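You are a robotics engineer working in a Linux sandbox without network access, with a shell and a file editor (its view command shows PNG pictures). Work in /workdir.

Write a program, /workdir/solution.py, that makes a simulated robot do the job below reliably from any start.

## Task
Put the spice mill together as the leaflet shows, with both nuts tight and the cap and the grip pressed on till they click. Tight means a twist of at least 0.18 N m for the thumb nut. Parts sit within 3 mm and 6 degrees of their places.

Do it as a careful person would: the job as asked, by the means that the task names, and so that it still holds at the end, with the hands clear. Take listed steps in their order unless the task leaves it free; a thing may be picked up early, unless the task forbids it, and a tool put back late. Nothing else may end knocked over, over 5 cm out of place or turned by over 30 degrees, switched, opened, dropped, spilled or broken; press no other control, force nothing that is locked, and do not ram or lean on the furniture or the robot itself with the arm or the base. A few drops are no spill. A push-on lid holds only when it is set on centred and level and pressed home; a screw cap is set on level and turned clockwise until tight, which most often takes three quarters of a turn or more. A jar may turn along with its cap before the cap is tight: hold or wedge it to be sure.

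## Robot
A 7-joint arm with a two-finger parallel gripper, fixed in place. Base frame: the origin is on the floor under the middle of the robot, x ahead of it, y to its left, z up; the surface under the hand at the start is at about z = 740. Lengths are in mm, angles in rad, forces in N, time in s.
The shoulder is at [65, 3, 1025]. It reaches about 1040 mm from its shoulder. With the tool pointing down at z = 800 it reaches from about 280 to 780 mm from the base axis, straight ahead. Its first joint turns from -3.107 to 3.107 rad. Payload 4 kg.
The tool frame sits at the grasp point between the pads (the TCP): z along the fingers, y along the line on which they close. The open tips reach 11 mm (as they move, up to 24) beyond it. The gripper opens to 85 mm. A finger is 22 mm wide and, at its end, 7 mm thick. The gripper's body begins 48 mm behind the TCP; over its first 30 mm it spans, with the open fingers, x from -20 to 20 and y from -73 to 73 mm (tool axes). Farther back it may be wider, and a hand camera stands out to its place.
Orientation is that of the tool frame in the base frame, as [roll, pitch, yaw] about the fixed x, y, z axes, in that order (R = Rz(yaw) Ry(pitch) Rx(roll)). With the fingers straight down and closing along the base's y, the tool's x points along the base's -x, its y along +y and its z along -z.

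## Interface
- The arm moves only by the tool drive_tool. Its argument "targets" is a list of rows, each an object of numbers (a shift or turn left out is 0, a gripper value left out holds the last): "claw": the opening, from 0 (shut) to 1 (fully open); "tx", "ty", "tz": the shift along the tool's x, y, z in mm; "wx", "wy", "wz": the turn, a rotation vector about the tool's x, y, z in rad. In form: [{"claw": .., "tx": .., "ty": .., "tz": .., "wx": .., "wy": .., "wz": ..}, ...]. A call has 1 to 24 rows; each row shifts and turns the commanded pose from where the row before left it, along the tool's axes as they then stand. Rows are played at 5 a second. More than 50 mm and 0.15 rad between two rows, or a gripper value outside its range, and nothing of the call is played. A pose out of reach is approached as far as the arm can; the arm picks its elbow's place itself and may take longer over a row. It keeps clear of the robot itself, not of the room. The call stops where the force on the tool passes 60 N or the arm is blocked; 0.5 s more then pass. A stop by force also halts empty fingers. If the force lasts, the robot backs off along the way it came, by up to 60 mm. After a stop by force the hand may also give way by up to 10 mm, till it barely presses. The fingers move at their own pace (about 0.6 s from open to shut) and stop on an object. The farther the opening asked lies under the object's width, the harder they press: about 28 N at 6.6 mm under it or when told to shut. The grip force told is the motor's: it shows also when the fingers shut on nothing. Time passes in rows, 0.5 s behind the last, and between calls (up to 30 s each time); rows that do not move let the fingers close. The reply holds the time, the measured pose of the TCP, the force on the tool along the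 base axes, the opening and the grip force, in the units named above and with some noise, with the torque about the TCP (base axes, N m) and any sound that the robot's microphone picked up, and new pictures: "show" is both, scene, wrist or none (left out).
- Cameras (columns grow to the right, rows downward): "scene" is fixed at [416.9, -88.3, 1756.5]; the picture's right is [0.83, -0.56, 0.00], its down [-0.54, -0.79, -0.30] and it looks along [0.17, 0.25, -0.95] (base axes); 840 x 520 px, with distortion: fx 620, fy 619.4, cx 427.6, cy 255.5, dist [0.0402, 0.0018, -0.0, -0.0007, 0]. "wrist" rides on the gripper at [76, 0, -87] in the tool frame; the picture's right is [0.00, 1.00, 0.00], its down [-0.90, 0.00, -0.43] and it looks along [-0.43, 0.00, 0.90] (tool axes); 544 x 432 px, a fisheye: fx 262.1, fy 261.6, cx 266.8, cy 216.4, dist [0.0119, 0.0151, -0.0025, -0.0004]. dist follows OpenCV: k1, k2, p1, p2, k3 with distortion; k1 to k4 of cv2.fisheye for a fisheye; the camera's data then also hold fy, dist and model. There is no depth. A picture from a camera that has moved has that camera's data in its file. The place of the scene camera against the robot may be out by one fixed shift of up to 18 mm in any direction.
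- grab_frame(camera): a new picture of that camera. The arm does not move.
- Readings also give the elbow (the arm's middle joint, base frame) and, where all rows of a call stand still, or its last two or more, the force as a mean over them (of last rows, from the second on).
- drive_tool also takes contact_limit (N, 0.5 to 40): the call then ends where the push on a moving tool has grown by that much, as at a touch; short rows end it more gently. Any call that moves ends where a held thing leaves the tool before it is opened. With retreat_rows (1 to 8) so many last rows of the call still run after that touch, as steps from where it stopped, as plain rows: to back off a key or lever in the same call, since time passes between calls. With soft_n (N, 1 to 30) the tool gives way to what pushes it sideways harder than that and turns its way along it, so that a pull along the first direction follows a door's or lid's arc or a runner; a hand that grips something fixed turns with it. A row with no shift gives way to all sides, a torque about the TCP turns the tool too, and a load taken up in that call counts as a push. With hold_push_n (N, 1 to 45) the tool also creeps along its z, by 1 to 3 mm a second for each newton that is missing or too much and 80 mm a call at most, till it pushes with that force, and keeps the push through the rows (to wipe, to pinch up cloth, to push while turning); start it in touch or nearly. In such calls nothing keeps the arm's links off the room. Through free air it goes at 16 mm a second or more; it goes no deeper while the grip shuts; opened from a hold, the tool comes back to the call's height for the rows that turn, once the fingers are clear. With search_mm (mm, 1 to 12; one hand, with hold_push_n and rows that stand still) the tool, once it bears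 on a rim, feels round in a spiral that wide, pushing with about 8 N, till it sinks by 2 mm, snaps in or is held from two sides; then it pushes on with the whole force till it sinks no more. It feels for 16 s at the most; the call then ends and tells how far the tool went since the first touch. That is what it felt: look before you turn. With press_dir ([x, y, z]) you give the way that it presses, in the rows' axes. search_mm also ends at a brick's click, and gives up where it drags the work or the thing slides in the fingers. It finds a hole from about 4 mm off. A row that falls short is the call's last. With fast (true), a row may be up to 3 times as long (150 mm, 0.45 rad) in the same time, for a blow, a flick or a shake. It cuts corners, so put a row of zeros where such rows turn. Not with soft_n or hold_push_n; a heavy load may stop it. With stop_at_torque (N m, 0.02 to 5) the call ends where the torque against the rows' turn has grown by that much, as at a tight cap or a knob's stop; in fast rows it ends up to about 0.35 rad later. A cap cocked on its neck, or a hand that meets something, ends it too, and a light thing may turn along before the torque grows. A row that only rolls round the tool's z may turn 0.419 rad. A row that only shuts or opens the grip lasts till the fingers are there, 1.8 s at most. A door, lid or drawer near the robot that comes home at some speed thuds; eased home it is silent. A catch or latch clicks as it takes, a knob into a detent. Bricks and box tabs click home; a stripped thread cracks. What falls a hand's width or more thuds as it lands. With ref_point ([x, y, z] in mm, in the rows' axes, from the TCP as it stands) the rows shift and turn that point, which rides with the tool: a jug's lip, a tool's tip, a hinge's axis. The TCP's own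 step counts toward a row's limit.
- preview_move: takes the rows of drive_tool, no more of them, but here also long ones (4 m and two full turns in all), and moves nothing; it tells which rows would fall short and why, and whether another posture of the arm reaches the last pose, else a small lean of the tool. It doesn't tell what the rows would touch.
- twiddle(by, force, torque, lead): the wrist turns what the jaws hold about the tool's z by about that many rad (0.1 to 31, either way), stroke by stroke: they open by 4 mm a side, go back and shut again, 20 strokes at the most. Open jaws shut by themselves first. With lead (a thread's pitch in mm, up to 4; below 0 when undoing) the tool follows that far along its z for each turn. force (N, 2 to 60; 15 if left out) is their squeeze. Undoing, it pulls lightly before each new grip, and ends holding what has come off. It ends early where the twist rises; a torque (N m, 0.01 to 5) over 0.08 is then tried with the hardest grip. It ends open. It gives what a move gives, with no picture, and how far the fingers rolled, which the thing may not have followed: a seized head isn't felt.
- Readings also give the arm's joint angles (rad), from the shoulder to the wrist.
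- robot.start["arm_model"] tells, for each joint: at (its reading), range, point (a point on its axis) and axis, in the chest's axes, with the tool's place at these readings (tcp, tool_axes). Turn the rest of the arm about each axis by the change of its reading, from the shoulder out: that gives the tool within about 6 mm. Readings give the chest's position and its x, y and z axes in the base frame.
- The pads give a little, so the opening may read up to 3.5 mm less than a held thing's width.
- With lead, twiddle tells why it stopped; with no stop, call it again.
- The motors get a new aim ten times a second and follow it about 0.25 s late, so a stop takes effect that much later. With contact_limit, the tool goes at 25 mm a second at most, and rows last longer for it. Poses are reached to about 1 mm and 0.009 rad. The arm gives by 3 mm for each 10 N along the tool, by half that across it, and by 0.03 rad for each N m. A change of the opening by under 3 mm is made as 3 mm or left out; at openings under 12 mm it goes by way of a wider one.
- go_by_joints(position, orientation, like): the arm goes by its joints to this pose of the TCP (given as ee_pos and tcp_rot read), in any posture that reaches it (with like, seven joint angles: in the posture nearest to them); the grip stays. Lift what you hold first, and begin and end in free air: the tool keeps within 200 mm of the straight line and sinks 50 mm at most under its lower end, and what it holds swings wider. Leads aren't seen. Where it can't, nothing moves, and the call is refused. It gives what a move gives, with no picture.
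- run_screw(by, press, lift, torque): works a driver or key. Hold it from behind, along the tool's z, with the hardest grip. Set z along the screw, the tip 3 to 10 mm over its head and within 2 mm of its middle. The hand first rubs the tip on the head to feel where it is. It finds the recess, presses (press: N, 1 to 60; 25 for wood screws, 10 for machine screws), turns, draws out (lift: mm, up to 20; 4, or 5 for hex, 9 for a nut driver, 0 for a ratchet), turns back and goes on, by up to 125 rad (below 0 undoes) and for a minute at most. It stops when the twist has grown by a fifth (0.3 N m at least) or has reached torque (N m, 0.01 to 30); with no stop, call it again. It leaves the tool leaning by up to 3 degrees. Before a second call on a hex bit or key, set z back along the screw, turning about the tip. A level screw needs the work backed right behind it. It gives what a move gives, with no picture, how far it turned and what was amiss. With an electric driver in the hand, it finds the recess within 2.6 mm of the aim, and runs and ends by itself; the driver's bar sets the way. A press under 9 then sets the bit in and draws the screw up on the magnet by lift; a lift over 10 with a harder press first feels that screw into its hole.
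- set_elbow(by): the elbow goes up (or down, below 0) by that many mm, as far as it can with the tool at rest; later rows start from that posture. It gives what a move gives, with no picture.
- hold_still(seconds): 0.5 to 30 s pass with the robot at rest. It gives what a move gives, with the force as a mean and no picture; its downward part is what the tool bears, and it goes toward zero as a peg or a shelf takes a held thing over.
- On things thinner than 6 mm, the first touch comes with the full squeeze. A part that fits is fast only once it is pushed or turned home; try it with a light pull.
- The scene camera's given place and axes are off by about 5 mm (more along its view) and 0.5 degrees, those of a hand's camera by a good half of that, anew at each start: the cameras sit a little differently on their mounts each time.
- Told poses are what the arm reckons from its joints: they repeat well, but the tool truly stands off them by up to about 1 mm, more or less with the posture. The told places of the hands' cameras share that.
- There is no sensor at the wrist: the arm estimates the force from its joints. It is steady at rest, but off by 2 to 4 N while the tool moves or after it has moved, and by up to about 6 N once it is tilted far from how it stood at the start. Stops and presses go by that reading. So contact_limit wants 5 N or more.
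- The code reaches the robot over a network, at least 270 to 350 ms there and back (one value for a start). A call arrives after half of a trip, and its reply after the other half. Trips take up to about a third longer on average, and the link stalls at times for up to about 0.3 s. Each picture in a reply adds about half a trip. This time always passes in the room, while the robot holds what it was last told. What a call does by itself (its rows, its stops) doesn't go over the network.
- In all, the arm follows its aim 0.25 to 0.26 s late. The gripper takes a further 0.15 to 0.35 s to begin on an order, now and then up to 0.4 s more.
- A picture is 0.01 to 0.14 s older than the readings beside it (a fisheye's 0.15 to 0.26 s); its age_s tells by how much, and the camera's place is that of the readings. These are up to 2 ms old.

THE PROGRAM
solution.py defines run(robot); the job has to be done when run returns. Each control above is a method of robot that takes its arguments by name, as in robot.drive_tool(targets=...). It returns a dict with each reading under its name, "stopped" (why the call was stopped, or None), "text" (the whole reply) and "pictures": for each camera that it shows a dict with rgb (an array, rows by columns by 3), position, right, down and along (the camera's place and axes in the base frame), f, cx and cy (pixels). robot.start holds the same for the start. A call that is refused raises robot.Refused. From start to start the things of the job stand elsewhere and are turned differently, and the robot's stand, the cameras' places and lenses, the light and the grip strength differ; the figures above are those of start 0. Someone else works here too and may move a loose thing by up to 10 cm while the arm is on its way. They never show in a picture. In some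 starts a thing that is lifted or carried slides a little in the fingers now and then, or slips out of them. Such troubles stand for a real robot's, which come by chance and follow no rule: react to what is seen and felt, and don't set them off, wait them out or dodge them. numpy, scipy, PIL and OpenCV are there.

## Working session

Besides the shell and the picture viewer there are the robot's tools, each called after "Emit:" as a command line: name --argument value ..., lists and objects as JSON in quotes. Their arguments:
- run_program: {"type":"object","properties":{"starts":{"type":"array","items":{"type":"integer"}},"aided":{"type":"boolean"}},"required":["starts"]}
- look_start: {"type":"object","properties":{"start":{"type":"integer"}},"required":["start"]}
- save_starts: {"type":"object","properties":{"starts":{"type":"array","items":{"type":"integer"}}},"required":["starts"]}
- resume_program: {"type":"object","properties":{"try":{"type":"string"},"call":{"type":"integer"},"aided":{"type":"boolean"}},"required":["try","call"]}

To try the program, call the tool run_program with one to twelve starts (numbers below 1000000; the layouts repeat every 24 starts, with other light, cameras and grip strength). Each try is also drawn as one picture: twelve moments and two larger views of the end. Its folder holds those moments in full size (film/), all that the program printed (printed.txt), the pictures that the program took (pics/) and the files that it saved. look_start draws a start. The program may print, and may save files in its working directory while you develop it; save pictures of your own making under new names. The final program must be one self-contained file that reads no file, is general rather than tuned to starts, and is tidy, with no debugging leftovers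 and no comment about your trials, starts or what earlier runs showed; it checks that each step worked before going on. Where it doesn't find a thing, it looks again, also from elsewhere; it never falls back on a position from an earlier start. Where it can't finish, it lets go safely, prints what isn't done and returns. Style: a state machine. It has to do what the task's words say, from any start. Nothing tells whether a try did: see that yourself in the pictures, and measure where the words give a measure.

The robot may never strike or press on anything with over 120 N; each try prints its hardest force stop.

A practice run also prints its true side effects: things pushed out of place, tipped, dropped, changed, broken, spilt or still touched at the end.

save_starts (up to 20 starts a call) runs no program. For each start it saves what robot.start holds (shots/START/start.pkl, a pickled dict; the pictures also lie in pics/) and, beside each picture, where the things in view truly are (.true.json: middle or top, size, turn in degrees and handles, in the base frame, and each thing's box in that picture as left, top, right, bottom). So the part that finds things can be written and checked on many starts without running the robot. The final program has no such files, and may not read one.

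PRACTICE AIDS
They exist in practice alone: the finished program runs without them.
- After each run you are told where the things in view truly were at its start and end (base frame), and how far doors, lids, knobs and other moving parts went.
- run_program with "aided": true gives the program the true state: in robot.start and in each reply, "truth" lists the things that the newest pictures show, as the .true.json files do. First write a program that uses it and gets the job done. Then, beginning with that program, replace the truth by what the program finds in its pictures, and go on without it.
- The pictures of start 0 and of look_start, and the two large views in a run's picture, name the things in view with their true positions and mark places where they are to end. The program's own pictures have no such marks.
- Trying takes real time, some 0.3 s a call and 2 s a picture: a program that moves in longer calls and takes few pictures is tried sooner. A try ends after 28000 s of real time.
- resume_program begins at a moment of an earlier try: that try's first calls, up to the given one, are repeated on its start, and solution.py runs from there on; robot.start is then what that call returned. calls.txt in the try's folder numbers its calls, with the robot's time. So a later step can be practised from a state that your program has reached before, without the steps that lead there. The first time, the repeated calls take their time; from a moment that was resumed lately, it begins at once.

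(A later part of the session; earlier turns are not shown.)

```bash
cd /workdir/dev; sed -n 431,830p job.py
```

```text
        if self.seat and found.kind in FASTENING and self.is_ready(found) and self.setbacks[self.step] % 3:
            return FASTENING[found.kind]
        return State.PICK

    def pick(self):
        arm, bench, part = self.arm, self.bench, self.part
        self.picks[self.step] += 1
        if self.picks[self.step] > MOST_PICKS:
            return State.GIVE_UP
        self.plan, self.staging = self.choose_plan(part)
        grasp, opening, _ = self.plan
        trace('grasp', grasp.tool.p, arm.lean_and_roll(grasp.tool), opening, self.staging, arm.lean_and_roll(self.plan.goal @ grasp.held.inv()))
        bench.foiled.append(grasp.tool)
        self.travel(backed_off(grasp.tool, 45), opening=opening, still=1)
        if not arm.approach(grasp.tool, grasp.tool.R[:, 2], (8, 0)):
            raise Setback('something is in the way of the fingers')
        bench.forget(part)
        arm.grip(0)
        if part.kind == 'nut' and abs(part.pose.R[2, 2]) > 0.9 and arm.reading['opening'] > KNURL_CRESTS:
            arm.grip(opening)
            turned = grasp.tool.turned(UP * KNURL_PITCH / 2, part.middle)
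            arm.go(arm.aim.turned(UP * KNURL_PITCH / 2, part.middle), still=1)
            arm.grip(0)
            grasp = grasp._replace(tool=turned)
        error = grasp.tool.R.T @ (grasp.tool.p - arm.pose.p) * (1, 0, 1)
        trace('closed', error, arm.reading['opening'], arm.reading['grip_force'], arm.reading['ft_force'])
        if not -5 < arm.reading['opening'] - grasp.hold.width < 2.5:
            raise Setback('the fingers did not close on it')
        self.held, bench.false_leads, bench.foiled = grasp.held.shifted(error), [], []
        if self.depth_in_mill(part):
            if part.kind == 'nut':
                return State.SCREW
            self.withdraw()
        else:
            self.origin = part.pose
            arm.go(arm.drawn_in(arm.aim.shifted(UP * self.lift)), step=10)
        if self.staging:
            return State.SET_DOWN
        self.place = self.body.inv() @ self.plan.goal
        return State.AIM

    def see_load(self, view):
        """Measure how the part sits in the fingers. A small round part rides up a little as they squeeze it; a part
        that has slid has gone downwards or tipped."""
        self.insist_on_load()
        expected, y = self.load(view.tool), view.tool.R[:, 1]
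        pinch = view.tool((0, 0, tip_reach(self.arm.opening) - self.plan.grasp.hold.depth))
        down = unit(y * y[2] - UP)
        axes = np.array([np.cross(y, down), y, down]).T
        risen, play = ((0,), (1.0, 0.8, 0.12)) if self.step.kind in REPEATS else ((-0.6, -2, -4, -6), (0.5, 0.8, 1.2))

        def slid(pose, sunk=0.0, tipped=0.0, aside=0.0):
            return pose.turned(y * tipped, pinch).shifted(axes @ (aside, 0, sunk))

        def refit(pose, slack=(*play, 0.008, 0.012, 0.008)):
            return fit([view], expected.at(pose), slack, axes=axes, pivot=pinch)

        def merit(thing):
            sideways, _, sunk = ((thing.pose @ expected.pose.inv())(pinch) - pinch) @ axes
            return thing.match - min(0.03 * sideways ** 2, 0.12) - 0.03 * (not -2.8 < sunk < 0.6)

        def beside(thing):
            tips = (-0.1, -0.05, 0.05, 0.1) if thing.kind in REPEATS else ()
            spins = np.arange(-6, 7) * 0.04 if thing.kind == 'hopper' else ()
            return ([slid(thing.pose, sunk) for sunk in (-1.5, 1.5)] + [slid(thing.pose, tipped=a) for a in tips]
                    + [thing.pose @ upright((0, 0, 0), a) for a in spins])

        seeds = ([slid(expected.pose, sunk) for sunk in (*risen, 1.5, 3, 5, 7.5)]
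                 + [slid(expected.pose, aside=aside) for aside in (-1.6, 1.6)])
        found = climb(max(map(refit, seeds), key=merit), beside, refit, merit, 0.04)
        if merit(found) < 0.45:
            seeds = [slid(expected.pose, sunk, 0.08 * tips) for sunk in range(-9, 14, 3) for tips in range(-7, 8)]
            seeds = sorted(seeds, key=lambda pose: -slide(view, expected.at(pose), 2)[0])[:6]
            other = max((refit(pose, (2, 0.6, 1, 0.02, 0.08, 0.02)) for pose in seeds), key=merit)
            found = other if merit(other) > max(merit(found) + 0.05, 0.33) else found
        trace('load', view.tool.R.T @ (found.middle - expected.middle), view.tool.R.T @ turn_of(found.pose.R @ expected.pose.R.T), found.match)
        if found.match > 0.28:
            self.held = view.tool.inv() @ found.pose

    def read_square(self):
        """Look straight down on the spindle to see how its square is turned."""
        R = self.arm.posed(self.body.p, np.zeros(3), 0.0).R
        view = self.look_from(Pose(self.body((0, 0, 235)) - R @ LENS, R), 85)
        collar = fit([view], self.bench.mill[-1], (2, 2, 0.1, 0.001, 0.001, 0.001), reaches=(10, 6, 3, 2))
        self.square = wrap(square_heading(view, collar.pose((0, 0, 17))) - self.body.yaw, math.pi / 2)
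        trace('square', math.degrees(self.square), collar.match)

    def see_mill(self, view, *hiders):
        """Measure where the body stands and move the parts on it along; if it has been moved, find it again."""
        bench = self.bench

        def shifted(old, new):
            return [t.at(new.pose @ old.pose.inv() @ t.pose) for t in bench.mill]

        def refit(mill):
            return fit([view], mill[0], (3, 3, 0.2, 0.001, 0.001, 0.03), mill[1:] + list(hiders))

        found = refit(bench.mill)
        trace('mill', found.pose.p, found.pose.p - self.body.p, math.degrees(found.pose.yaw - self.body.yaw), found.match)
        if found.match < 0.45:
            top = bench.mill[2 if len(bench.mill) > 2 else 0]
            seeds = [t for x, y in itertools.product(range(-100, 101, 50), repeat=2)
                     for t in headings(view, top.at(top.pose.shifted((x, y, 0))), 0.8)]
            fits = [refit(shifted(top, t)) for t in spot(view, seeds, 30, hiders)]
            found = max([found] + fits, key=lambda t: t.match)
            trace('mill again', found.pose.p, found.match)
        if found.match < 0.3:
            raise Setback('the mill cannot be made out')
        moved = np.linalg.norm(found.points - bench.mill[0].points, axis=1).max()
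        bench.mill = shifted(bench.mill[0], found)
        return moved

    def set_down(self):
        """Put the part on the table: the body where the work is done, any other part to take it up anew."""
        arm, bench, kind = self.arm, self.bench, self.step.kind
        goal = self.plan.goal
        self.see_load(self.look_from(goal.shifted(UP * self.lift) @ self.held.inv()))
        tool = goal @ self.held.inv()
        if not arm.reaches(tool):
            raise Setback('it has turned in the fingers')
        arm.go(tool.shifted(UP * 12), step=10, still=1)
        arm.feel(tool.shifted(-UP * 6), 8 if kind != 'body' else 12, 1.2, enough=8)
        trace('down', arm.pose.p[2] - tool.p[2], arm.reading['ft_force'])
        self.release()
        placed = self.part
        placed.pose = resting(kind, goal.R, placed.middle, bench.floor_at(placed.middle)).pose
        if kind != 'body':
            return State.LOCATE
        bench.forget(placed)
        found = spot(arm.view(), [placed], 10, bench.things())[0]
        trace('body', found.pose.p, found.pose.p - placed.pose.p, found.match)
        if found.match < SURE:
            raise Setback('it is not where it was put')
        bench.mill.append(found)
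        return State.LOCATE

    def aim(self):
        """Bring the part beside its seat and measure both in one picture."""
        bench, step = self.bench, self.step
        aside = UP * 12 if step.kind == 'drawer' else self.body.R[:, 1] * -50
        hover = (self.body @ self.place).shifted(aside - self.way * (step.way_in + 12))
        view = self.look_from(hover @ self.held.inv())
        self.see_load(view)
        if self.see_mill(view, self.load(view.tool)) > 8:
            raise Setback('the mill has been moved')
        *sideways, sunk = self.held.p - self.plan.grasp.held.p
        if step.kind == 'nut' and (self.held.tilt < math.pi - 0.06 or math.hypot(*sideways) > 2.5 or sunk < -4):
            raise Setback('it has shifted in the fingers')
        self.seat = self.body @ self.place
        if step.guide != 'body':
            self.see_guide(view)
        return State.INSERT

    def see_guide(self, view):
        """Move the seat to where the part that guides the step's part really stands; the crank may have turned."""
        bench, step = self.bench, self.step
        guide = next(t for t in bench.mill if t.kind == step.guide)
        hiders = bench.things(but=guide) + [self.load(view.tool)]
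        slack = (0.4, 0.4, 0.3, 0.015, 0.015, 0.01) if step.guide == 'spindle' else (1, 1, 0.3, 0.005, 0.005, 0.05)
        turned = [guide.at(guide.pose.turned(UP * a)) for a in spread(-math.pi, math.pi, 0.07) if step.guide == 'arm']
        seeds = [guide] + sorted(turned, key=lambda t: -slide(view, t, 2)[0])[:3]
        found = max((fit([view], seed, slack, hiders, pivot=guide.pose.p) for seed in seeds), key=lambda t: t.match)
        trace('guide', self.body.inv()(found.pose(step.mouth)), math.degrees(found.pose.yaw - self.body.yaw), found.match)
        if found.match > 0.25:
            bench.mill[bench.mill.index(guide)] = found
            self.seat = self.seat.shifted((found.pose(step.mouth) - self.seat.p) * (1, 1, 0))

    def insert(self):
        """Bring the part to the mouth of its way in, push it in and let go."""
        arm, step, way = self.arm, self.step, self.way
        aside = UP * (step.kind == 'drawer') + self.body.R @ NUDGES[self.misses[step] % len(NUDGES)]
        tool = self.seat.shifted(aside - way * step.proud) @ self.held.inv()
        left = step.way_in - step.proud
        if arm.feel(tool.shifted(-way * (left + 12)), 9, 10) > 8 or not arm.approach(tool, way, (left + 7, left + 2)):
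            raise Setback('something is in its way')
        if step.kind in ('hopper', 'spindle'):
            arm.approach(tool, way, (15,))
        self.push_in(tool)
        if step.kind == 'nut':
            return State.THREAD
        if step.kind == 'arm':
            self.turn_crank()
        if step.kind == 'grip' and arm.heard['pop']:
            self.push_in(arm.aim.shifted(way * 7))
        self.release()
        if step.kind == 'grip' and not self.is_ready(fit_askew([arm.view()], self.part, TABLE, self.bench.mill)):
            raise Setback('it has not slid down its pin')
        return FASTENING.get(step.kind, State.CHECK)

    def push_in(self, tool):
        """Feel along the way in until the tool is at a pose; where the part bears on a rim, feel round for the hole."""
        arm, way, left = self.arm, self.way, math.inf
        force, beyond, enough = PUSHES.get(self.step.kind, (9, 3.5, 3.5))
        for tries in itertools.count():
            before, left = left, arm.feel(tool.shifted(way * beyond), force, 2.0, beyond + enough) - beyond
            trace('in', left, self.body.inv()(self.load().pose.p), arm.reading['ft_force'], arm.reading['stopped'])
            self.insist_on_load()
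            if left < enough:
                return
            if tries == 3 or before - left < 1.5:
                raise Setback('it does not go in')
            self.feel_round()
            tool = arm.aim.shifted(way * ((tool.p - arm.aim.p) @ way))
            if (tool.p - arm.aim.p) @ way < enough:
                return

    def feel_round(self):
        arm = self.arm
        way = (arm.aim.R.T @ self.way).tolist()
        arm.call('drive_tool', targets=[STILL] * 3, hold_push_n=7, search_mm=4, press_dir=way)
        trace('search', arm.reading['text'][arm.reading['text'].find('the tool went'):], self.body.inv()(self.load().pose.p))

    def turn_crank(self):
        """Turn the arm to where the leaflet shows it, and a little beyond first, for the play on the square."""
        arm, hub = self.arm, self.load().pose.p
        off = wrap(self.body.yaw - self.load().pose.yaw)
        if abs(off) > 0.03:
            start = arm.aim.shifted(UP * 0.5)
            angles = np.r_[np.linspace(0, off + math.copysign(0.14, off), 12), off]
            arm.run([start.turned(UP * a, hub) for a in angles], still=1)
        self.seat = upright(self.seat.p, self.body.yaw)

    def thread(self):
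        """Turn the nut on by the wrist, and make sure by a light pull that it has taken the thread."""
        arm = self.arm
        arm.call('drive_tool', targets=[{'wz': 0.25}] * 4, hold_push_n=6, ref_point=self.held.p.tolist())
        height = arm.pose.p[2]
        for rise in [6.0] + [1.5] * 6:
            arm.go(arm.aim.shifted(UP * rise), step=1.6, still=3)
            trace('pull', arm.reading['mean force'], arm.pose.p[2] - height)
            self.insist_on_load()
            if arm.reading['mean force'][2] < -5.5:
                arm.go(arm.aim.shifted(-UP * 2.5))
                return State.SCREW
            if arm.pose.p[2] > height + 2.5:
                break
        arm.go(arm.aim.shifted(UP * 10), step=5, still=2)
        self.misses[self.step] += 1
        if self.misses[self.step] % len(NUDGES) == 0:
            raise Setback('it does not take the thread')
        return State.AIM

    def screw(self):
        """Run the nut down its stud until the twist is well above what counts as tight."""
        arm, twist, slips = self.arm, 0.0, 0
        for _ in range(7):
            arm.call('twiddle', by=31, force=15, torque=TIGHTEN_TO, lead=1.0)
            trace('twiddle', arm.reading['text'][arm.reading['text'].find('fingers rolled'):], self.body.inv()(self.load().pose.p))
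            stopped = arm.reading['stopped'] or ''
            slipped = re.search(r'at about ([\d.]+) N m', stopped)
            slips += bool(slipped)
            twist = max(twist, float(slipped[1]) if slipped else TIGHTEN_TO * ('torque' in stopped))
            if twist > 1.4 * TIGHT or slips == 3 or stopped and not slipped:
                break
        self.tight = twist > TIGHT
        arm.unwind()
        self.release()
        return State.CHECK

    def press(self):
        """Press the cap down with the shut fingertips until it clicks."""
        arm = self.arm
        cap = next(t for t in self.bench.mill + [Thing('cap', self.seat)] if t.kind == 'cap')
        top = self.body((0, 0, CAP_TOP)) * UP + cap.pose.p * (1, 1, 0)
        tool = arm.posed(top + UP * tip_reach(0), np.zeros(3), arm.lean_and_roll(arm.aim)[1])
        self.travel(tool.shifted(UP * 40))
        arm.go(tool.shifted(UP * 20), opening=0, still=5)
        if not arm.approach(tool, -UP, (12,)):
            raise Setback('something is in the way of the fingers')
        arm.feel(tool.shifted(-UP * 4), 7, 1.5, 20)
        trace('touch', arm.pose.p[2] - tool.p[2], arm.reading['ft_force'], arm.heard)
        for force in (20, 30, 40):
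            if not self.clicked:
                arm.call('drive_tool', targets=[STILL] * 10, hold_push_n=force)
                trace('press', force, arm.pose.p - tool.p, arm.reading['mean force'], arm.heard)
        arm.go(arm.aim.shifted(UP * 25), step=6, still=2)
        arm.go(tool.shifted(UP * 35), opening=60, still=4, show='wrist')
        return State.FINISH if cap in self.bench.mill else State.CHECK

    def pinch(self):
        """Squeeze the grip onto the crank from the side, since a push from above would lever the cap off."""
        arm, bench, opening = self.arm, self.bench, 70
        middle, points = self.seat((0, 0, 11.5)), bench.points()
        approaches = [level(arm.azimuth(middle) + side * a) for a in (0.8, 1.0, 0.6, 1.2, 0.4) for side in (1, -1)]
        tools = [Pose(middle - 10 * z, np.array([np.cross(y, z), y, z]).T) for z in approaches for y in (UP, -UP)]
        tools = [tool for tool in tools if abs(arm.lean_and_roll(tool)[1]) < math.pi / 2
                 and all(arm.reaches(p) and bench.room(hand_shape(opening), p, points) > 5
                         for p in (tool, backed_off(tool, 35), backed_off(tool, 70)))]
        if not tools:
            raise Setback('there is no room to pinch it')
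        tool = tools[0]
        self.travel(backed_off(tool, 70), opening=opening, still=2)
        trace('side', arm.lean_and_roll(tool), arm.reading['joint angles'], arm.reading['elbow'], turn_of(arm.pose.R @ tool.R.T))
        if not arm.approach(tool, tool.R[:, 2], (35, 8, 0)):
            raise Setback('something is in the way of the fingers')
        for squeezed in (52, 0):
            arm.grip(squeezed)
        arm.run([], still=3)
        trace('pinched', arm.reading['opening'], arm.reading['grip_force'], arm.reading['ft_force'], arm.pose.p - tool.p, arm.heard)
        arm.grip(opening)
        arm.go(backed_off(tool, 45), step=12, still=2)
        return State.CHECK

    def check(self):
        """See whether the part sits in its place, sticks on its way there, or is gone."""
        bench, step = self.bench, self.step
        seated = Thing(step.kind, self.seat)
        view = None
        if step.kind == 'drawer':
            view = self.vantage(seated.pose((0, -35, 20)), (180, 210, 240), [a * self.way for a in (0.85, 0.7)])
        if step.kind == 'grip':
            view = self.vantage(seated.middle, (170, 200, 240), [a * self.body.R[:, 1] for a in (0, 0.2)])
        view = view or self.arm.view()
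        bench.forget(self.part)
        before = self.body
        self.see_mill(view, seated)
        if np.linalg.norm(self.body.p - before.p) > 3:
            self.seat = self.body @ before.inv() @ self.seat
        seeds = [seated.at(self.seat.shifted(-self.way * out)) for out in range(0, step.way_in + 4, 3)]
        fits = [fit([view], seed, (0.8, 0.8, 0.8, 0.03, 0.03, 0.03), bench.mill) for seed in seeds]
        found = max(fits, key=lambda t: t.match + 0.05 * (t is fits[0]))
        trace('check', self.body.inv()(found.pose.p), math.degrees(found.pose.tilt), math.degrees(found.pose.yaw - self.body.yaw), found.match, [t.match for t in fits[:6]])
        if step.proud and self.fast and (found.match < 0.45 or step.kind != 'nut'):
            return self.accept(seated)
        if found.match > SURE and self.is_home(found):
            return self.accept(found)
        bench.loose.insert(0, found if found.match > SURE else seated)
        self.last_seen = self.seat.p
        raise Setback('it is not home')

    def is_ready(self, part):
        """Whether a part sits straight on its pin, so that it can be pressed home."""
        return np.linalg.norm(part.pose.p - self.seat.p) < 6 and part.pose.tilt < 0.2

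    def is_home(self, part):
        off = part.pose.p - self.seat.p
        askew = abs(wrap(part.pose.yaw - self.seat.yaw, math.pi)) * (part.kind in ('drawer', 'deck', 'hopper'))
        return (self.fast and np.linalg.norm(off) < 5 and -off @ self.way < (4 if part.kind == 'arm' else 3)
                and part.pose.tilt < 0.11 and askew < 0.06)

    def accept(self, part):
        """Count a part to the mill and go on to the next step."""
        bench = self.bench
        if part.kind not in ('spindle', 'arm'):
            part = part.at(upright([*part.pose.p[:2], self.seat.p[2]], part.pose.yaw))
        bench.mill.append(part)
        cap_is_off = part.kind == 'grip' and self.arm.heard['pop']
        self.place, self.seat, self.tight, self.arm.heard = None, None, False, collections.Counter()
        return State.PRESS if cap_is_off else State.LOCATE if len(bench.mill) < len(STEPS) else State.FINISH

    def recover(self):
        """Draw back from whatever went wrong and choose where to go on."""
        bench, step = self.bench, self.step
        self.draw_back()
        if self.holding():
            afresh = self.setbacks[step] % 2 == 0 and step.kind != 'spindle'
            return self.put_back() if afresh else State.SET_DOWN if self.staging else State.AIM
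        if len(bench.mill) == len(STEPS):
            return State.PRESS if self.failed is State.PRESS else State.FINISH
        if self.failed in (State.INSERT, State.THREAD, State.SCREW, State.PRESS, State.PINCH):
            return State.CHECK
        return State.ORIENT if len(bench.trays) < 2 else State.LOCATE if self.calibrated else State.SURVEY

    def give_up(self):
        """Put down what is held, take the hand clear and tell what is not done."""
        arm = self.arm
        with contextlib.suppress(Setback, self.robot.Refused, ValueError):
            self.draw_back()
            if self.holding():
                self.put_back()
                self.set_down()
        with contextlib.suppress(self.robot.Refused):
            if self.holding():
                arm.follow(arm.path([arm.aim, arm.aim.shifted(-UP * 250)], 11), contact_limit=8)
                arm.grip(self.plan.opening)
            arm.rise(TABLE + 290)
        left = [step.name for step in STEPS[len(self.bench.mill):]]
        print('Not done:', ', '.join(left) or ('spindle cap' if self.failed is State.PRESS else 'the last look'))
        return State.DONE

    def finish(self):
        """Take the hand well clear and look the whole mill over."""
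        bench, amiss = self.bench, []
        view = self.overview(self.body.p)
        self.see_mill(view)
        for step, part in zip(STEPS, bench.mill):
            others = bench.things(but=part)
            found = fit([view], part, (1.5, 1.5, 0.5, 0.02, 0.02, 0.03), others)
            trace('last', step.kind, share_shown(view, part, others), found.match)
            if share_shown(view, part, others) > 0.5 and found.match < 0.25:
                amiss.append(step.name)
        print('Not seen in place at the end: ' + ', '.join(amiss) if amiss else 'The mill is put together.')
        return State.DONE


def run(robot):
    Job(robot).run()
```

```bash
cd /workdir/dev; cat parts.py; cat arm.py; cat drop.py; cat why.py t33.py t34.py lib.py
```

```text
# ---------------------------------------------------------------- the things

STUD = 68.0
CRANK = 75.0
TRAY_FLOOR = 4.6


def both_ends(make):
    return [make(-STUD), make(STUD)]


def tray(paint):
    return Shape([slab(238.5, 268.5, 0, 12, paint), slab(230, 260, TRAY_FLOOR, 12)], gap=5)


SHAPES = {
    'body': Shape([slab(189.4, 109.2, 1.5, 13.5, 'black'), slab(163.8, 57.9, 13.5, 69.7, 'brown'),
                   slab(60.3, 40, 49.7, 69.7), Box((-52.25, 52.25), (-29, 23), (13.5, 49.7)),
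                   Box((-34, 34), (-29.5, -28.9), (53.5, 65.5), 'brass'),
                   *both_ends(lambda x: rod(2.9, 69.7, 103.3, 'steel', x)),
                   *both_ends(lambda x: rod(5, 0, 1.5, 'black', x)),
                   slab(60.3, 13.8, 53, 58.3, 'steel'), rod(9, 58.3, 67.6, 'steel'), rod(5.1, 58.3, 67.6)], gap=2.5),
    'drawer': Shape([slab(101.6, 50.3, 0, 34, 'wood'), slab(92.3, 41, 4, 34),
                     Lathe([(3, 0), (3, 8.9), (8.75, 8.9), (8.75, 18.4)], 'brass', (0, -25.15, 19.8), (0, -1, 0))]),
    'deck': Shape([slab(164.2, 58.2, 0, 11.9, 'wood'), rod(20.9, 0, 11.9),
                   *both_ends(lambda x: rod(8.8, 11.9, 21.7, 'brass', x)),
                   *both_ends(lambda x: rod(3.55, 0, 21.7, None, x))]),
    'ring': Shape([Lathe([(20, 0), (20, 10), (27, 10), (27, 20)], 'white'), rod(16.1, 0, 20)], gap=1.5),
    'spindle': Shape([rod(4.5, 0, 13.7, 'steel'), Lathe([(12.6, 13.7), (12.6, 21.7), (6.9, 36.2)], 'white'),
                      rod(4.9, 36.2, 100, 'steel'), slab(7.2, 7.2, 100, 109, 'steel'),
                      Lathe([(2.85, 109), (2.85, 117), (1.6, 120)], 'steel')], gap=1.5),
    'hopper': Shape([slab(161.7, 24.1, 0, 3.7, 'brass'),
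                     Lathe([(26.9, 0), (26.9, 3.7), (20.7, 3.7), (28.95, 26.6), (28.95, 44)], 'brass'),
                     Lathe([(17.7, 0), (26.2, 26.6), (26.2, 44)]), *both_ends(lambda x: rod(3.65, 0, 3.7, None, x)),
                     slab(53, 4.8, 35, 40.5, 'brass'), rod(8.6, 32, 40.5, 'brass'), rod(5.5, 32, 40.5)], gap=1.5),
    'nut': Shape([Lathe([(8, 0), (8, 4.5), (12.65, 4.5), (12.65, 14.5)], 'steel'), rod(3.6, 0, 14.5)], gap=1.2),
    'cover': Shape([Lathe([(29, 0), (29, 7.9), (27, 10)], 'brown'), rod(5.45, 0, 10)], gap=1.5),
    'collar': Shape([rod(11.9, 0, 9.7, 'red'), rod(5.6, 0, 9.7)], gap=1.2),
    'arm': Shape([slab(21.8, 21.8, 0, 9.7, 'black'), Box((10.9, CRANK), (-5.75, 5.75), (0, 8.9), 'black'),
                  rod(9.95, 0, 9.7, 'black', CRANK), slab(8.2, 8.2, 0, 9.7),
                  Lathe([(2.9, 9.7), (2.9, 19), (1.75, 22)], 'steel', (CRANK, 0, 0))], gap=1.5),
    'cap': Shape([Lathe([(8.95, 0), (8.95, 12.9), (5, 17)], 'brass'), rod(3.2, 0, 12)], gap=1.0),
    'grip': Shape([Lathe([(10, 0), (10, 12), (14, 18.5), (14, 28.7), (9, 33.7)], 'wood'), rod(3.2, 0, 13)], gap=1.2),
    'socket': Shape([rod(10, 0, 13.4, 'teal'), rod(5, 0, 13.4)]),
    'teal tray': tray('teal'),
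    'blue tray': tray('blue'),
}

# How often a thing repeats in one turn about its upright axis; 0 for a round one.
REPEATS = {'body': 1, 'drawer': 1, 'arm': 1, 'deck': 2, 'hopper': 2, 'spindle': 4, 'teal tray': 2, 'blue tray': 2}

# The ways in which a thing can rest on a flat top, as turns in degrees about its x and y.
RESTS = {
    'drawer': [(0, 0), (-90, 0), (180, 0)],
    'deck': [(0, 0), (180, 0)],
    'ring': [(0, 0), (180, 0), (0, 90)],
    'spindle': [(0, 0), (0, 95)],
    'hopper': [(0, 0), (180, 0)],
    'nut': [(0, 0), (180, 0), (0, 90)],
    'cover': [(0, 0), (180, 0), (0, 90)],
    'collar': [(0, 0), (0, 90)],
    'arm': [(0, 0), (90, 0), (-90, 0), (180, 9)],
    'cap': [(0, 0), (0, 90), (180, 0)],
    'grip': [(0, 78), (0, 90), (0, 0), (180, 0)],
}


def rests(kind):
    return [turn([0, math.radians(b), 0]) @ turn([math.radians(a), 0, 0]) for a, b in RESTS.get(kind, [(0, 0)])]


class Thing:
    """A shape at a pose, with how well the last picture bore that pose out."""

    def __init__(self, kind, pose, match=0.0):
        self.kind, self.shape, self.pose, self.match = kind, SHAPES[kind], pose, match

    def at(self, pose):
        return Thing(self.kind, pose)

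    @property
    def middle(self):
        return self.pose(self.shape.middle)

    def points(self):
        return self.pose(np.vstack([self.shape.edge_points, self.shape.skin_points[::3]]))

    def holds(self, P):
        return self.shape.inside(self.pose.inv()(P))

    def overlaps(self, other):
        return other.holds(self.pose(self.shape.skin_points - 1.5 * self.shape.skin_normals)).mean() > 0.04

    def touches(self, other):
        """Whether it stands on the other thing, or nearly."""
        return any(other.holds(self.points - UP * drop).any() for drop in (2, 5, 8))


def resting(kind, R, middle, floor):
    """A thing turned by R, its middle over the given spot and its lowest point on the floor."""
    shape = SHAPES[kind]
    p = np.asarray(middle, float)[:2] - (R @ shape.middle)[:2]
    return Thing(kind, Pose([*p, floor - (shape.edge_points @ R[2]).min()], R))


# ---------------------------------------------------------------- the hand's bulk

def tip_reach(opening):
    """How far the fingertips stand beyond the TCP."""
    return math.sqrt(57 ** 2 - (opening / 2 - 5.5) ** 2) - 32.6


@functools.lru_cache(None)
def hand_shape(opening):
    half, tip = opening / 2, tip_reach(opening)
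    swung = 0.8 * (1 - opening / 85)
    knuckle = np.array([30.6 + 31.7 * math.cos(swung - 0.12), -83.5 + 31.7 * math.sin(swung - 0.12)])
    halves = [(11, half, half + 7.3, tip - 38, tip), (8, half + 7, half + 14, tip - 38, tip - 6),
              (14, half, half + 17, tip - 52, tip - 38), (14, half + 10, half + 31, tip - 57, tip - 45),
              (20, 0, 38, -80, -48), (40, 0, 44, -145, -78), (47, 0, 47, -350, -145)]
    for width, a, b in ((19.5, np.array([13.2, -77.5]), np.array([half + 8.3, tip - 52])),
                        (13.5, knuckle, np.array([half + 25.7, tip - 51]))):
        for y, z in np.linspace(a, b, 6):
            halves.append((width, y - 6.5, y + 6.5, z - 6, z + 6))
    lo = [(-w, y, z0) for w, y0, y1, z0, _ in halves for y in (y0, -y1)]
    hi = [(w, y, z1) for w, y0, y1, _, z1 in halves for y in (y1, -y0)]
    return Boxes(lo + [(40, -26, -130), (40, -50, -215)], hi + [(106, 26, -67), (100, 50, -140)])


# ---------------------------------------------------------------- the arm

WRIST, FOREARM, UPPER_ARM = 309.5, 314.4, 420.8
LONGEST_SPAN = 720.0
LENS, SIGHT = np.array([76.0, 0.0, -87.0]), np.array([-0.43, 0.0, 0.90])
STILL = {'tx': 0.0}


class Setback(Exception):
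    """A step did not go as it should."""


class Arm:
    """Drives the tool and keeps the pose that it was last told to take.

    An orientation is told as a lean away from straight down and a roll, which is 0 with the camera on the far side.
    """

    def __init__(self, robot):
        start = robot.start
        self.robot, self.reading, self.mount = robot, start, Pose()
        self.heard = collections.Counter()
        self.aim = self.pose
        first, second = start['arm_model']['point'][:2]
        self.shoulder = Pose(start['chest position'], np.transpose(start['chest axes']))([*first[:2], second[2]])

    @property
    def pose(self):
        return Pose(self.reading['ee_pos'], Rotation.from_euler('xyz', self.reading['tcp_rot']).as_matrix())

    @property
    def opening(self):
        return int(np.clip(round(self.reading['opening']), 0, 85))

    @property
    def at_limit(self):
        return 'out of reach' in self.reading.get('text', '')

    @property
    def twisted(self):
        """Whether the arm is far from its plain posture."""
        joints = np.abs(self.reading['joint angles'])
        return joints[2] > 1.2 or joints[6] > 2.9 or abs(self.lean_and_roll(self.pose)[1]) > 2.6

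    def azimuth(self, p):
        return heading(p - self.shoulder)

    def lean_and_roll(self, pose):
        lean = turn_of(swing(-UP, pose.R[:, 2]))
        return lean, wrap(heading(turn(-lean) @ pose.R[:, 0]) - self.azimuth(pose.p))

    def posed(self, p, lean, roll):
        return Pose(p, turn(lean) @ turn(UP * (self.azimuth(p) + roll)) @ np.diag([1.0, -1.0, -1.0]))

    def wrist(self, pose):
        return pose.p - WRIST * pose.R[:, 2] - self.shoulder

    def reaches(self, pose):
        """Whether the arm can take a pose with its elbow up and its wrist joints clear of their stops."""
        wrist = self.wrist(pose)
        span = np.linalg.norm(wrist)
        if not 255 < span <= LONGEST_SPAN or abs(self.lean_and_roll(pose)[1]) > 2.4:
            return False
        side = level(heading(wrist) + math.pi / 2)
        bend = math.acos((span ** 2 + FOREARM ** 2 - UPPER_ARM ** 2) / (2 * span * FOREARM))
        forearm = turn(side * bend) @ wrist / span
        hinge = np.cross(forearm, pose.R[:, 2])
        x, y, _ = (hinge * np.sign(hinge @ side) + 0.3 * side) @ pose.R
        return abs(math.atan2(x, -y)) < 2.5 and angle_between(forearm, pose.R[:, 2]) < 1.85

    def drawn_in(self, pose):
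        """The pose, brought towards the shoulder's axis as far as it is out of reach."""
        wrist = self.wrist(pose)
        excess = math.hypot(*wrist[:2]) - math.sqrt(LONGEST_SPAN ** 2 - wrist[2] ** 2)
        return pose.shifted(-level(heading(wrist)) * max(excess, 0.0))

    def path(self, poses, step=45.0):
        """Poses a row apart along straight lines through the given ones, without the first."""
        path = []
        for a, b in zip(poses[:-1], poses[1:]):
            (lean0, roll0), (lean1, roll1) = self.lean_and_roll(a), self.lean_and_roll(b)
            for n in itertools.count(max(1, math.ceil(np.linalg.norm(b.p - a.p) / step))):
                leg = [self.posed(a.p + (b.p - a.p) * f, lean0 + (lean1 - lean0) * f, roll0 + (roll1 - roll0) * f)
                       for f in np.linspace(0, 1, n + 1)]
                if all(np.linalg.norm(turn_of(u.R.T @ v.R)) < 0.14 for u, v in zip(leg[:-1], leg[1:])):
                    break
            path += leg[1:]
        return path

    def send(self, control, **arguments):
        self.reading = getattr(self.robot, control)(**arguments)
        self.heard.update(re.findall('[a-z]+', self.reading.get('heard') or ''))

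    def follow(self, path, opening=None, still=0, show=None, **options):
        """Play a path; tells why it stopped early, or None."""
        poses = [self.aim] + list(path) + [path[-1] if path else self.aim] * still
        steps = [a.inv() @ b for a, b in zip(poses[:-1], poses[1:])]
        rows = [dict(zip(('tx', 'ty', 'tz', 'wx', 'wy', 'wz'), np.round(np.r_[s.p, turn_of(s.R)], 6).tolist()))
                for s in steps]
        if opening is not None:
            rows[0]['claw'] = float(np.clip(opening / 85, 0, 1))
        for first in range(0, len(rows), 24):
            picture = {'show': show} if show and first + 24 >= len(rows) else {}
            self.send('drive_tool', targets=rows[first:first + 24], **options, **picture)
            if self.reading['stopped'] or self.at_limit:
                self.aim = self.pose
                return self.reading['stopped'] or 'the arm has come to a limit'
        self.aim = poses[-1]
        trace('lag', self.pose.p - self.aim.p, turn_of(self.pose.R @ self.aim.R.T), self.reading['ft_force'], np.linalg.norm(self.wrist(self.aim))) if not options and np.linalg.norm(self.pose.p - self.aim.p) > 4 else None
        strayed = self.aim.inv() @ self.pose
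        if still and not options and (np.linalg.norm(strayed.p) > 2.5 or np.linalg.norm(turn_of(strayed.R)) > 0.02):
            self.aim = self.pose
        return None

    def run(self, path, **options):
        """Play a path that nothing should stop."""
        stopped = self.follow(path, **options)
        if stopped:
            raise Setback(stopped)

    def go(self, *poses, step=45.0, **options):
        self.run(self.path([self.aim, *poses], step), **options)

    def feel(self, pose, force, step=5.0, enough=1.0):
        """Move straight towards a pose until something pushes back with `force`; tells how far short it ends.

        The force reading is noisy, so a touch more than `enough` short counts only if a second try gets no further.
        """
        way, short = unit(pose.p - self.aim.p), math.inf
        while True:
            path = self.path([self.aim, pose], step)
            leg, before = path[:23], short
            stopped = self.follow(leg, still=1, contact_limit=force)
            if stopped and 'as much as was asked' not in stopped:
                raise Setback(stopped)
            short = (pose.p - self.pose.p) @ way
            touch = Pose(pose.p - way * short, min(leg, key=lambda p: np.linalg.norm(p.p - self.pose.p)).R)
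            if stopped:
                self.aim = touch
            elif (self.aim.p - touch.p) @ way > 1.5 and np.dot(self.reading['ft_force'], way) < -4:
                self.go(touch)
            elif len(leg) == len(path):
                return short
            if short <= enough or before - short < 1.0:
                return short

    def approach(self, pose, way, legs, force=9.0):
        """Feel along a direction towards a pose, taking out the arm's following error at each of the given
        distances before it; tells whether the way was free."""
        for left in legs:
            stop = pose.shifted(-way * left)
            short = self.feel(stop, force, 6.0 if left > 4 else 3.0)
            trace('leg', left, self.pose.p - stop.p, self.reading['ft_force'])
            if (stop.p - self.aim.p) @ way > 2.5 or short > 12:
                return False
            if not self.reading['stopped']:
                self.aim = self.aim.shifted(self.pose.p - stop.p)
        return True

    def grip(self, opening):
        self.send('drive_tool', targets=[{'claw': float(np.clip(opening / 85, 0, 1))}])

    def call(self, control, **arguments):
        """Use a control that moves the tool in its own way."""
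        self.send(control, **arguments)
        self.aim = self.pose

    def rise(self, z):
        self.follow(self.path([self.aim, self.drawn_in(self.aim.shifted(UP * max(z - self.aim.p[2], 0)))]), still=1)

    def straighten(self, azimuth):
        """Take the plain posture, elbow up and tool down, well above the table."""
        home = self.posed(self.shoulder + 400 * level(azimuth) - 20 * UP, np.zeros(3), 0.0)
        self.call('go_by_joints', position=home.p.tolist(), like=[azimuth, 0.3, 0.0, 1.7, 0.0, 1.1, 0.0],
                  orientation=Rotation.from_matrix(home.R).as_euler('xyz').tolist())

    def unwind(self):
        """Roll the hand about its own axis until its joint is well within its range."""
        joint = self.reading['joint angles'][6]
        angles = np.linspace(0, joint - np.clip(joint, -0.8, 0.8), 9)[1:]
        self.run([self.aim.turned(self.aim.R[:, 2] * angle) for angle in angles], still=1)

    def view(self):
        """The wrist camera's picture from where the tool stands."""
        if 'wrist' not in self.reading.get('pictures', {}):
            self.run([], still=2, show='wrist')
        view = View(self.reading['pictures']['wrist'], self.mount)
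        view.tool, view.hand = self.pose, hand_shape(self.opening)
        return view

    def viewpoint(self, target, distance, lean, roll):
        """The tool's pose that has the camera's axis run through a target at the given distance."""
        R = self.posed(target, lean, roll).R
        return Pose(target - R @ (LENS + distance * SIGHT), R)

MAX_CALLS = 1300
_NAMES={'body':'spice mill body','drawer':'spice catcher','deck':'mill deck','ring':'grinding ring','spindle':'grinding spindle','hopper':'brass hopper','cover':'hopper cover','collar':'red collar','arm':'crank arm','nut':'thumb nut','cap':'spindle cap','grip':'crank grip'}
ODDS = {}
class _Drop:
    def __init__(s, r):
        s.r = r; s.start = r.start; s.Refused = r.Refused
        rng = np.random.default_rng(int(abs(r.start['pictures']['scene']['position'][0] * 100)))
        s.todo = {step: int(rng.integers(1, 12 if step.kind == 'body' else 36)) for step in STEPS if rng.random() < ODDS.get(step.kind, 0.6)}
        s.told = None
    def __getattr__(s, name): return getattr(s.r, name)
    def drive_tool(s, targets, **k):
        j = _JOB[0]
        if j and j.held is not None and j.step in s.todo and j.state.name in ('PICK', 'AIM', 'INSERT', 'SET_DOWN') and not k.get('hold_push_n'):
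            moving = [i for i, w in enumerate(targets) if np.linalg.norm([w.get(a, 0) for a in ('tx', 'ty', 'tz')]) > 2.5]
            if len(moving) > s.todo[j.step]:
                i = moving[s.todo.pop(j.step)]
                rows = [dict(w) for w in targets[:i + 3]]; rows[i]['claw'] = min(1, (j.arm.opening + 12) / 85)
                k.pop('show', None)
                r = s.r.drive_tool(targets=rows, **k)
                s.r.drive_tool(targets=[{'claw': rows[i]['claw']}])
                r = dict(s.r.drive_tool(targets=[{'claw': 0}]))
                r['stopped'] = 'DROP the held thing left the tool'
                trace('DROP', j.step.kind, j.state.name, np.round(r['ee_pos']), np.round(j.body.inv()(r['ee_pos'])) if j.bench.mill else '')
                return r
            s.todo[j.step] -= len(moving)
        r = s.r.drive_tool(targets=targets, **k)
        if j and j.setbacks[j.step] and 'truth' in r and r.get('pictures') and j.held is None:
            T = r['truth']['things'] if isinstance(r['truth'], dict) else r['truth']
            now = [(t['centre'], t.get('tilt')) for t in T if t['name'] == _NAMES[j.step.kind]]
            if now and now != s.told: trace('TRUTH', str(now)); s.told = now
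        return r
_run = run
def run(robot): _run(_Drop(robot))
def why(j,f,holds=None):
    b,arm=j.bench,j.arm; others=b.points(but=f)
    for hold in holds or HOLDS[f.kind]+SPARE_HOLDS.get(f.kind,[]):
        rows=[]
        for g,aw in grasps(f,hold,b.floor_at(f.pose(hold.point))):
            reach=[arm.reaches(p) for p in (g.tool,backed_off(g.tool,55),g.tool.shifted(UP*20))]
            hand=hand_shape(round(hold.width+9)); back=g.tool.inv()
            rows.append((aw,all(reach),hand.gap(back(others)),hand.gap(back(f.points)),b.room(hand,g.tool,others[:0]),hand_shape(round(hold.width)).gap(back(others)),g))
        ok=[r for r in rows if r[1] and min(r[2],r[3],r[4]*8,r[5])>0.8]
        print(hold.point,len(rows),'reach',sum(r[1] for r in rows),'others',sum(min(r[2],r[5])>0.8 for r in rows),'self',sum(r[3]>0.8 for r in rows),'floor',sum(r[4]>0.1 for r in rows),'all',len(ok),'reach+others',sum(r[1] and min(r[2],r[5])>0.8 for r in rows),'reach+self',sum(r[1] and r[3]>0.8 for r in rows),'| ups',[np.round(r[6].held.R[:,2],2).tolist() for r in sorted(ok,key=lambda r:r[0])[:4]])
from lib import *
for name,n in (('023_start213',45),('023_start215',269)):
    r=Run(name); k=(n,'EXAMINE'); j=mkjob(r,k); b=j.bench; b.foiled=[]
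    part=next(t for t in b.loose if t.kind==j.step.kind); b.forget(part)
    f=fit_askew([r.view(q) for q in range(n+1,n+4)],part,740,b.things()); b.loose.insert(0,f)
    p,st=j.choose_plan(f); print(p.grasp.tool.p,j.arm.lean_and_roll(p.grasp.tool),st,j.arm.lean_and_roll(p.goal@p.grasp.held.inv()))
r=Run('023_start217'); j=mkjob(r,(132,'AIM')); j.arm.reading={'opening':24}; v=r.view(134); h=j.held; j.see_load(v); print(j.held.p-h.p)
j.arm.reading.update(ee_pos=v.tool.p,tcp_rot=Rotation.from_matrix(v.tool.R).as_euler('xyz')); j.put_back(); print(j.plan.goal.p)
r=Run('023_start215'); j=mkjob(r,(249,'AIM')); j.seat=j.body@j.place; s=j.seat; j.see_guide(r.view(251)); print(j.seat.p-s.p)
r=Run('023_start213'); j=mkjob(r,(43,'SURVEY')); 
for n in (44,45):
  if n in r.files:
    t=time.time(); f=j.bench.search(r.view(n),'drawer',rests('drawer'),r.view(n).place.p,280); print(f and (f.middle,f.match,f.pose.tilt),time.time()-t)
from lib import *
exec(open('why.py').read())
name,n='023_start213',45
r=Run(name); k=(n,'EXAMINE'); j=mkjob(r,k); b=j.bench; b.foiled=[]
part=next(t for t in b.loose if t.kind==j.step.kind); b.forget(part)
f=fit_askew([r.view(q) for q in range(n+1,n+4)],part,740,b.things()); b.loose.insert(0,f)
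why(j,f); print(f.pose((0,-41.5,19.8)),np.linalg.norm((f.pose((0,-41.5,19.8))-j.arm.shoulder)[:2]),j.arm.shoulder)
for g,aw in grasps(f,HOLDS['drawer'][0],740):
    l,ro=j.arm.lean_and_roll(g.tool)
    if abs(ro)<1 and g.tool.p[2]<900: print(round(aw,2),l,j.arm.reaches(g.tool),j.arm.reaches(backed_off(g.tool,55)),round(hand_shape(26).gap(g.tool.inv()(f.points)),1),g.tool.p)
import pickle, json, glob, time, os
_d=os.path.dirname(os.path.abspath(__file__))
for _f in ('geo0.py','parts.py','sight.py','arm.py','bench.py','job.py'):
    if os.path.exists(_d+'/'+_f): exec(compile(open(_d+'/'+_f).read(),_f,'exec'))
np.set_printoptions(precision=2,suppress=True,linewidth=170)
NAMES={'spice mill body':'body','spice catcher':'drawer','mill deck':'deck','grinding ring':'ring','grinding spindle':'spindle','brass hopper':'hopper','hopper cover':'cover','red collar':'collar','crank arm':'arm','thumb nut':'nut','spindle cap':'cap','crank grip':'grip','blue mill tray':'blue tray','teal mill tray':'teal tray'}
def loadpics(run,cam='wrist'):
    out={}
    for f in sorted(glob.glob(_d+'/../runs/%s*/pics/*_%s.png'%(run,cam))):
        d=json.load(open(f[:-3]+'json')); d['rgb']=cv2.imread(f)[:,:,::-1]; out[int(f.split('/')[-1].split('_')[0])]=d
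    return out
from mont import montage
CAM=Pose(LENS,square_up(np.array([[0,1,0],[-0.902,0,-0.4315],[-0.4315,0,0.902]]).T))
def wview(pic,mount=None,opening=85):
    v=View(pic,mount); v.tool=v.told@CAM.inv(); v.hand=hand_shape(opening); return v
def truth(i):
    return [t for t in json.load(open(_d+'/../shots/%d/pics/000_scene.true.json'%(i%24)))['things'] if t['name'] in NAMES]
def overlay(v,things,scale=3,crop=True,others=(),pad=12):
    im=cv2.resize(v.rgb[:,:,::-1].clip(0,255).astype(np.uint8),None,fx=scale,fy=scale,interpolation=cv2.INTER_CUBIC); U=[]
    for t in things:
        P,T=seen_edges(v,t,[o for o in list(things)+list(others) if o is not t]); uv=v.pixels(t.pose(P)); U.append(uv)
        for u in uv: cv2.circle(im,tuple(np.round((u+0.5)*scale-0.5).astype(int)),1,(0,255,0),-1)
    U=np.vstack(U) if U else []
    if crop and len(U):
        lo=(np.maximum(U.min(0)-pad,0)*scale).astype(int); hi=((U.max(0)+pad)*scale).astype(int); im=im[lo[1]:hi[1],lo[0]:hi[0]]
    return im[::-1,::-1].copy()
exec(open(_d+'/devtail.py').read().split('_STATES = {}')[0].replace('np.set_printoptions','(lambda **k:0)'))
class Run:
    def __init__(s,name):
        s.dir=glob.glob(_d+'/../runs/%s'%name)[0]; s.states,s.shots,s.truth=pickle.load(open(s.dir+'/states.pkl','rb'))
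        s.files={}
        for f in sorted(glob.glob(s.dir+'/pics/*_wrist.json')):
            if f.endswith('true.json'): continue
            d=json.load(open(f))
            for n,sh in s.shots.items():
                if np.allclose(sh[3],d['position'],atol=0.06) and n not in s.files: s.files[n]=f; break
    def state(s,n):
        k=[k for k in s.states if k[0]<=n][-1]; return _dec(s.states[k])
    def view(s,n,mount=None):
        d=json.load(open(s.files[n])); d['rgb']=cv2.imread(s.files[n][:-4]+'png')[:,:,::-1]
        v=View(d,mount or s.state(n+3)['arm']['mount']); p,r,o,_=s.shots[n]
        v.tool=Pose(p,Rotation.from_euler('xyz',r).as_matrix()); v.hand=hand_shape(int(np.clip(round(o),0,85))); return v
    def true(s,n):
        return [t for t in s.truth[n] if t['name'] in NAMES]
def trace(*a): pass
def mkjob(r,k):
    st=_dec(r.states[k]); j=Job.__new__(Job); vars(j).update(st['job']); j.arm=Arm.__new__(Arm); vars(j.arm).update(st['arm']); j.bench=Bench(); vars(j.bench).update(st['bench'])
    if j.part is not None:
        j.part=next((t for t in j.bench.loose if t.kind==j.part.kind and np.allclose(t.pose.p,j.part.pose.p)),j.part)
    return j
@functools.lru_cache(None)
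def layout(i):
    T={}
    for d in glob.glob(_d+'/../shots/*'):
        if int(d.split('/')[-1])%24==i%24:
            for f in glob.glob(d+'/pics/*.true.json'):
                ts=[t for t in json.load(open(f))['things'] if t['name'] in NAMES]
                for k in set(t['name'] for t in ts):
                    got=[t for t in ts if t['name']==k]
                    if len(got)>len(T.get(NAMES[k],[])): T[NAMES[k]]=got
    return T
def runs(*pre):
    return [os.path.basename(d) for p in pre for d in sorted(glob.glob(_d+'/../runs/%s*'%p)) if os.path.exists(d+'/states.pkl')]
```

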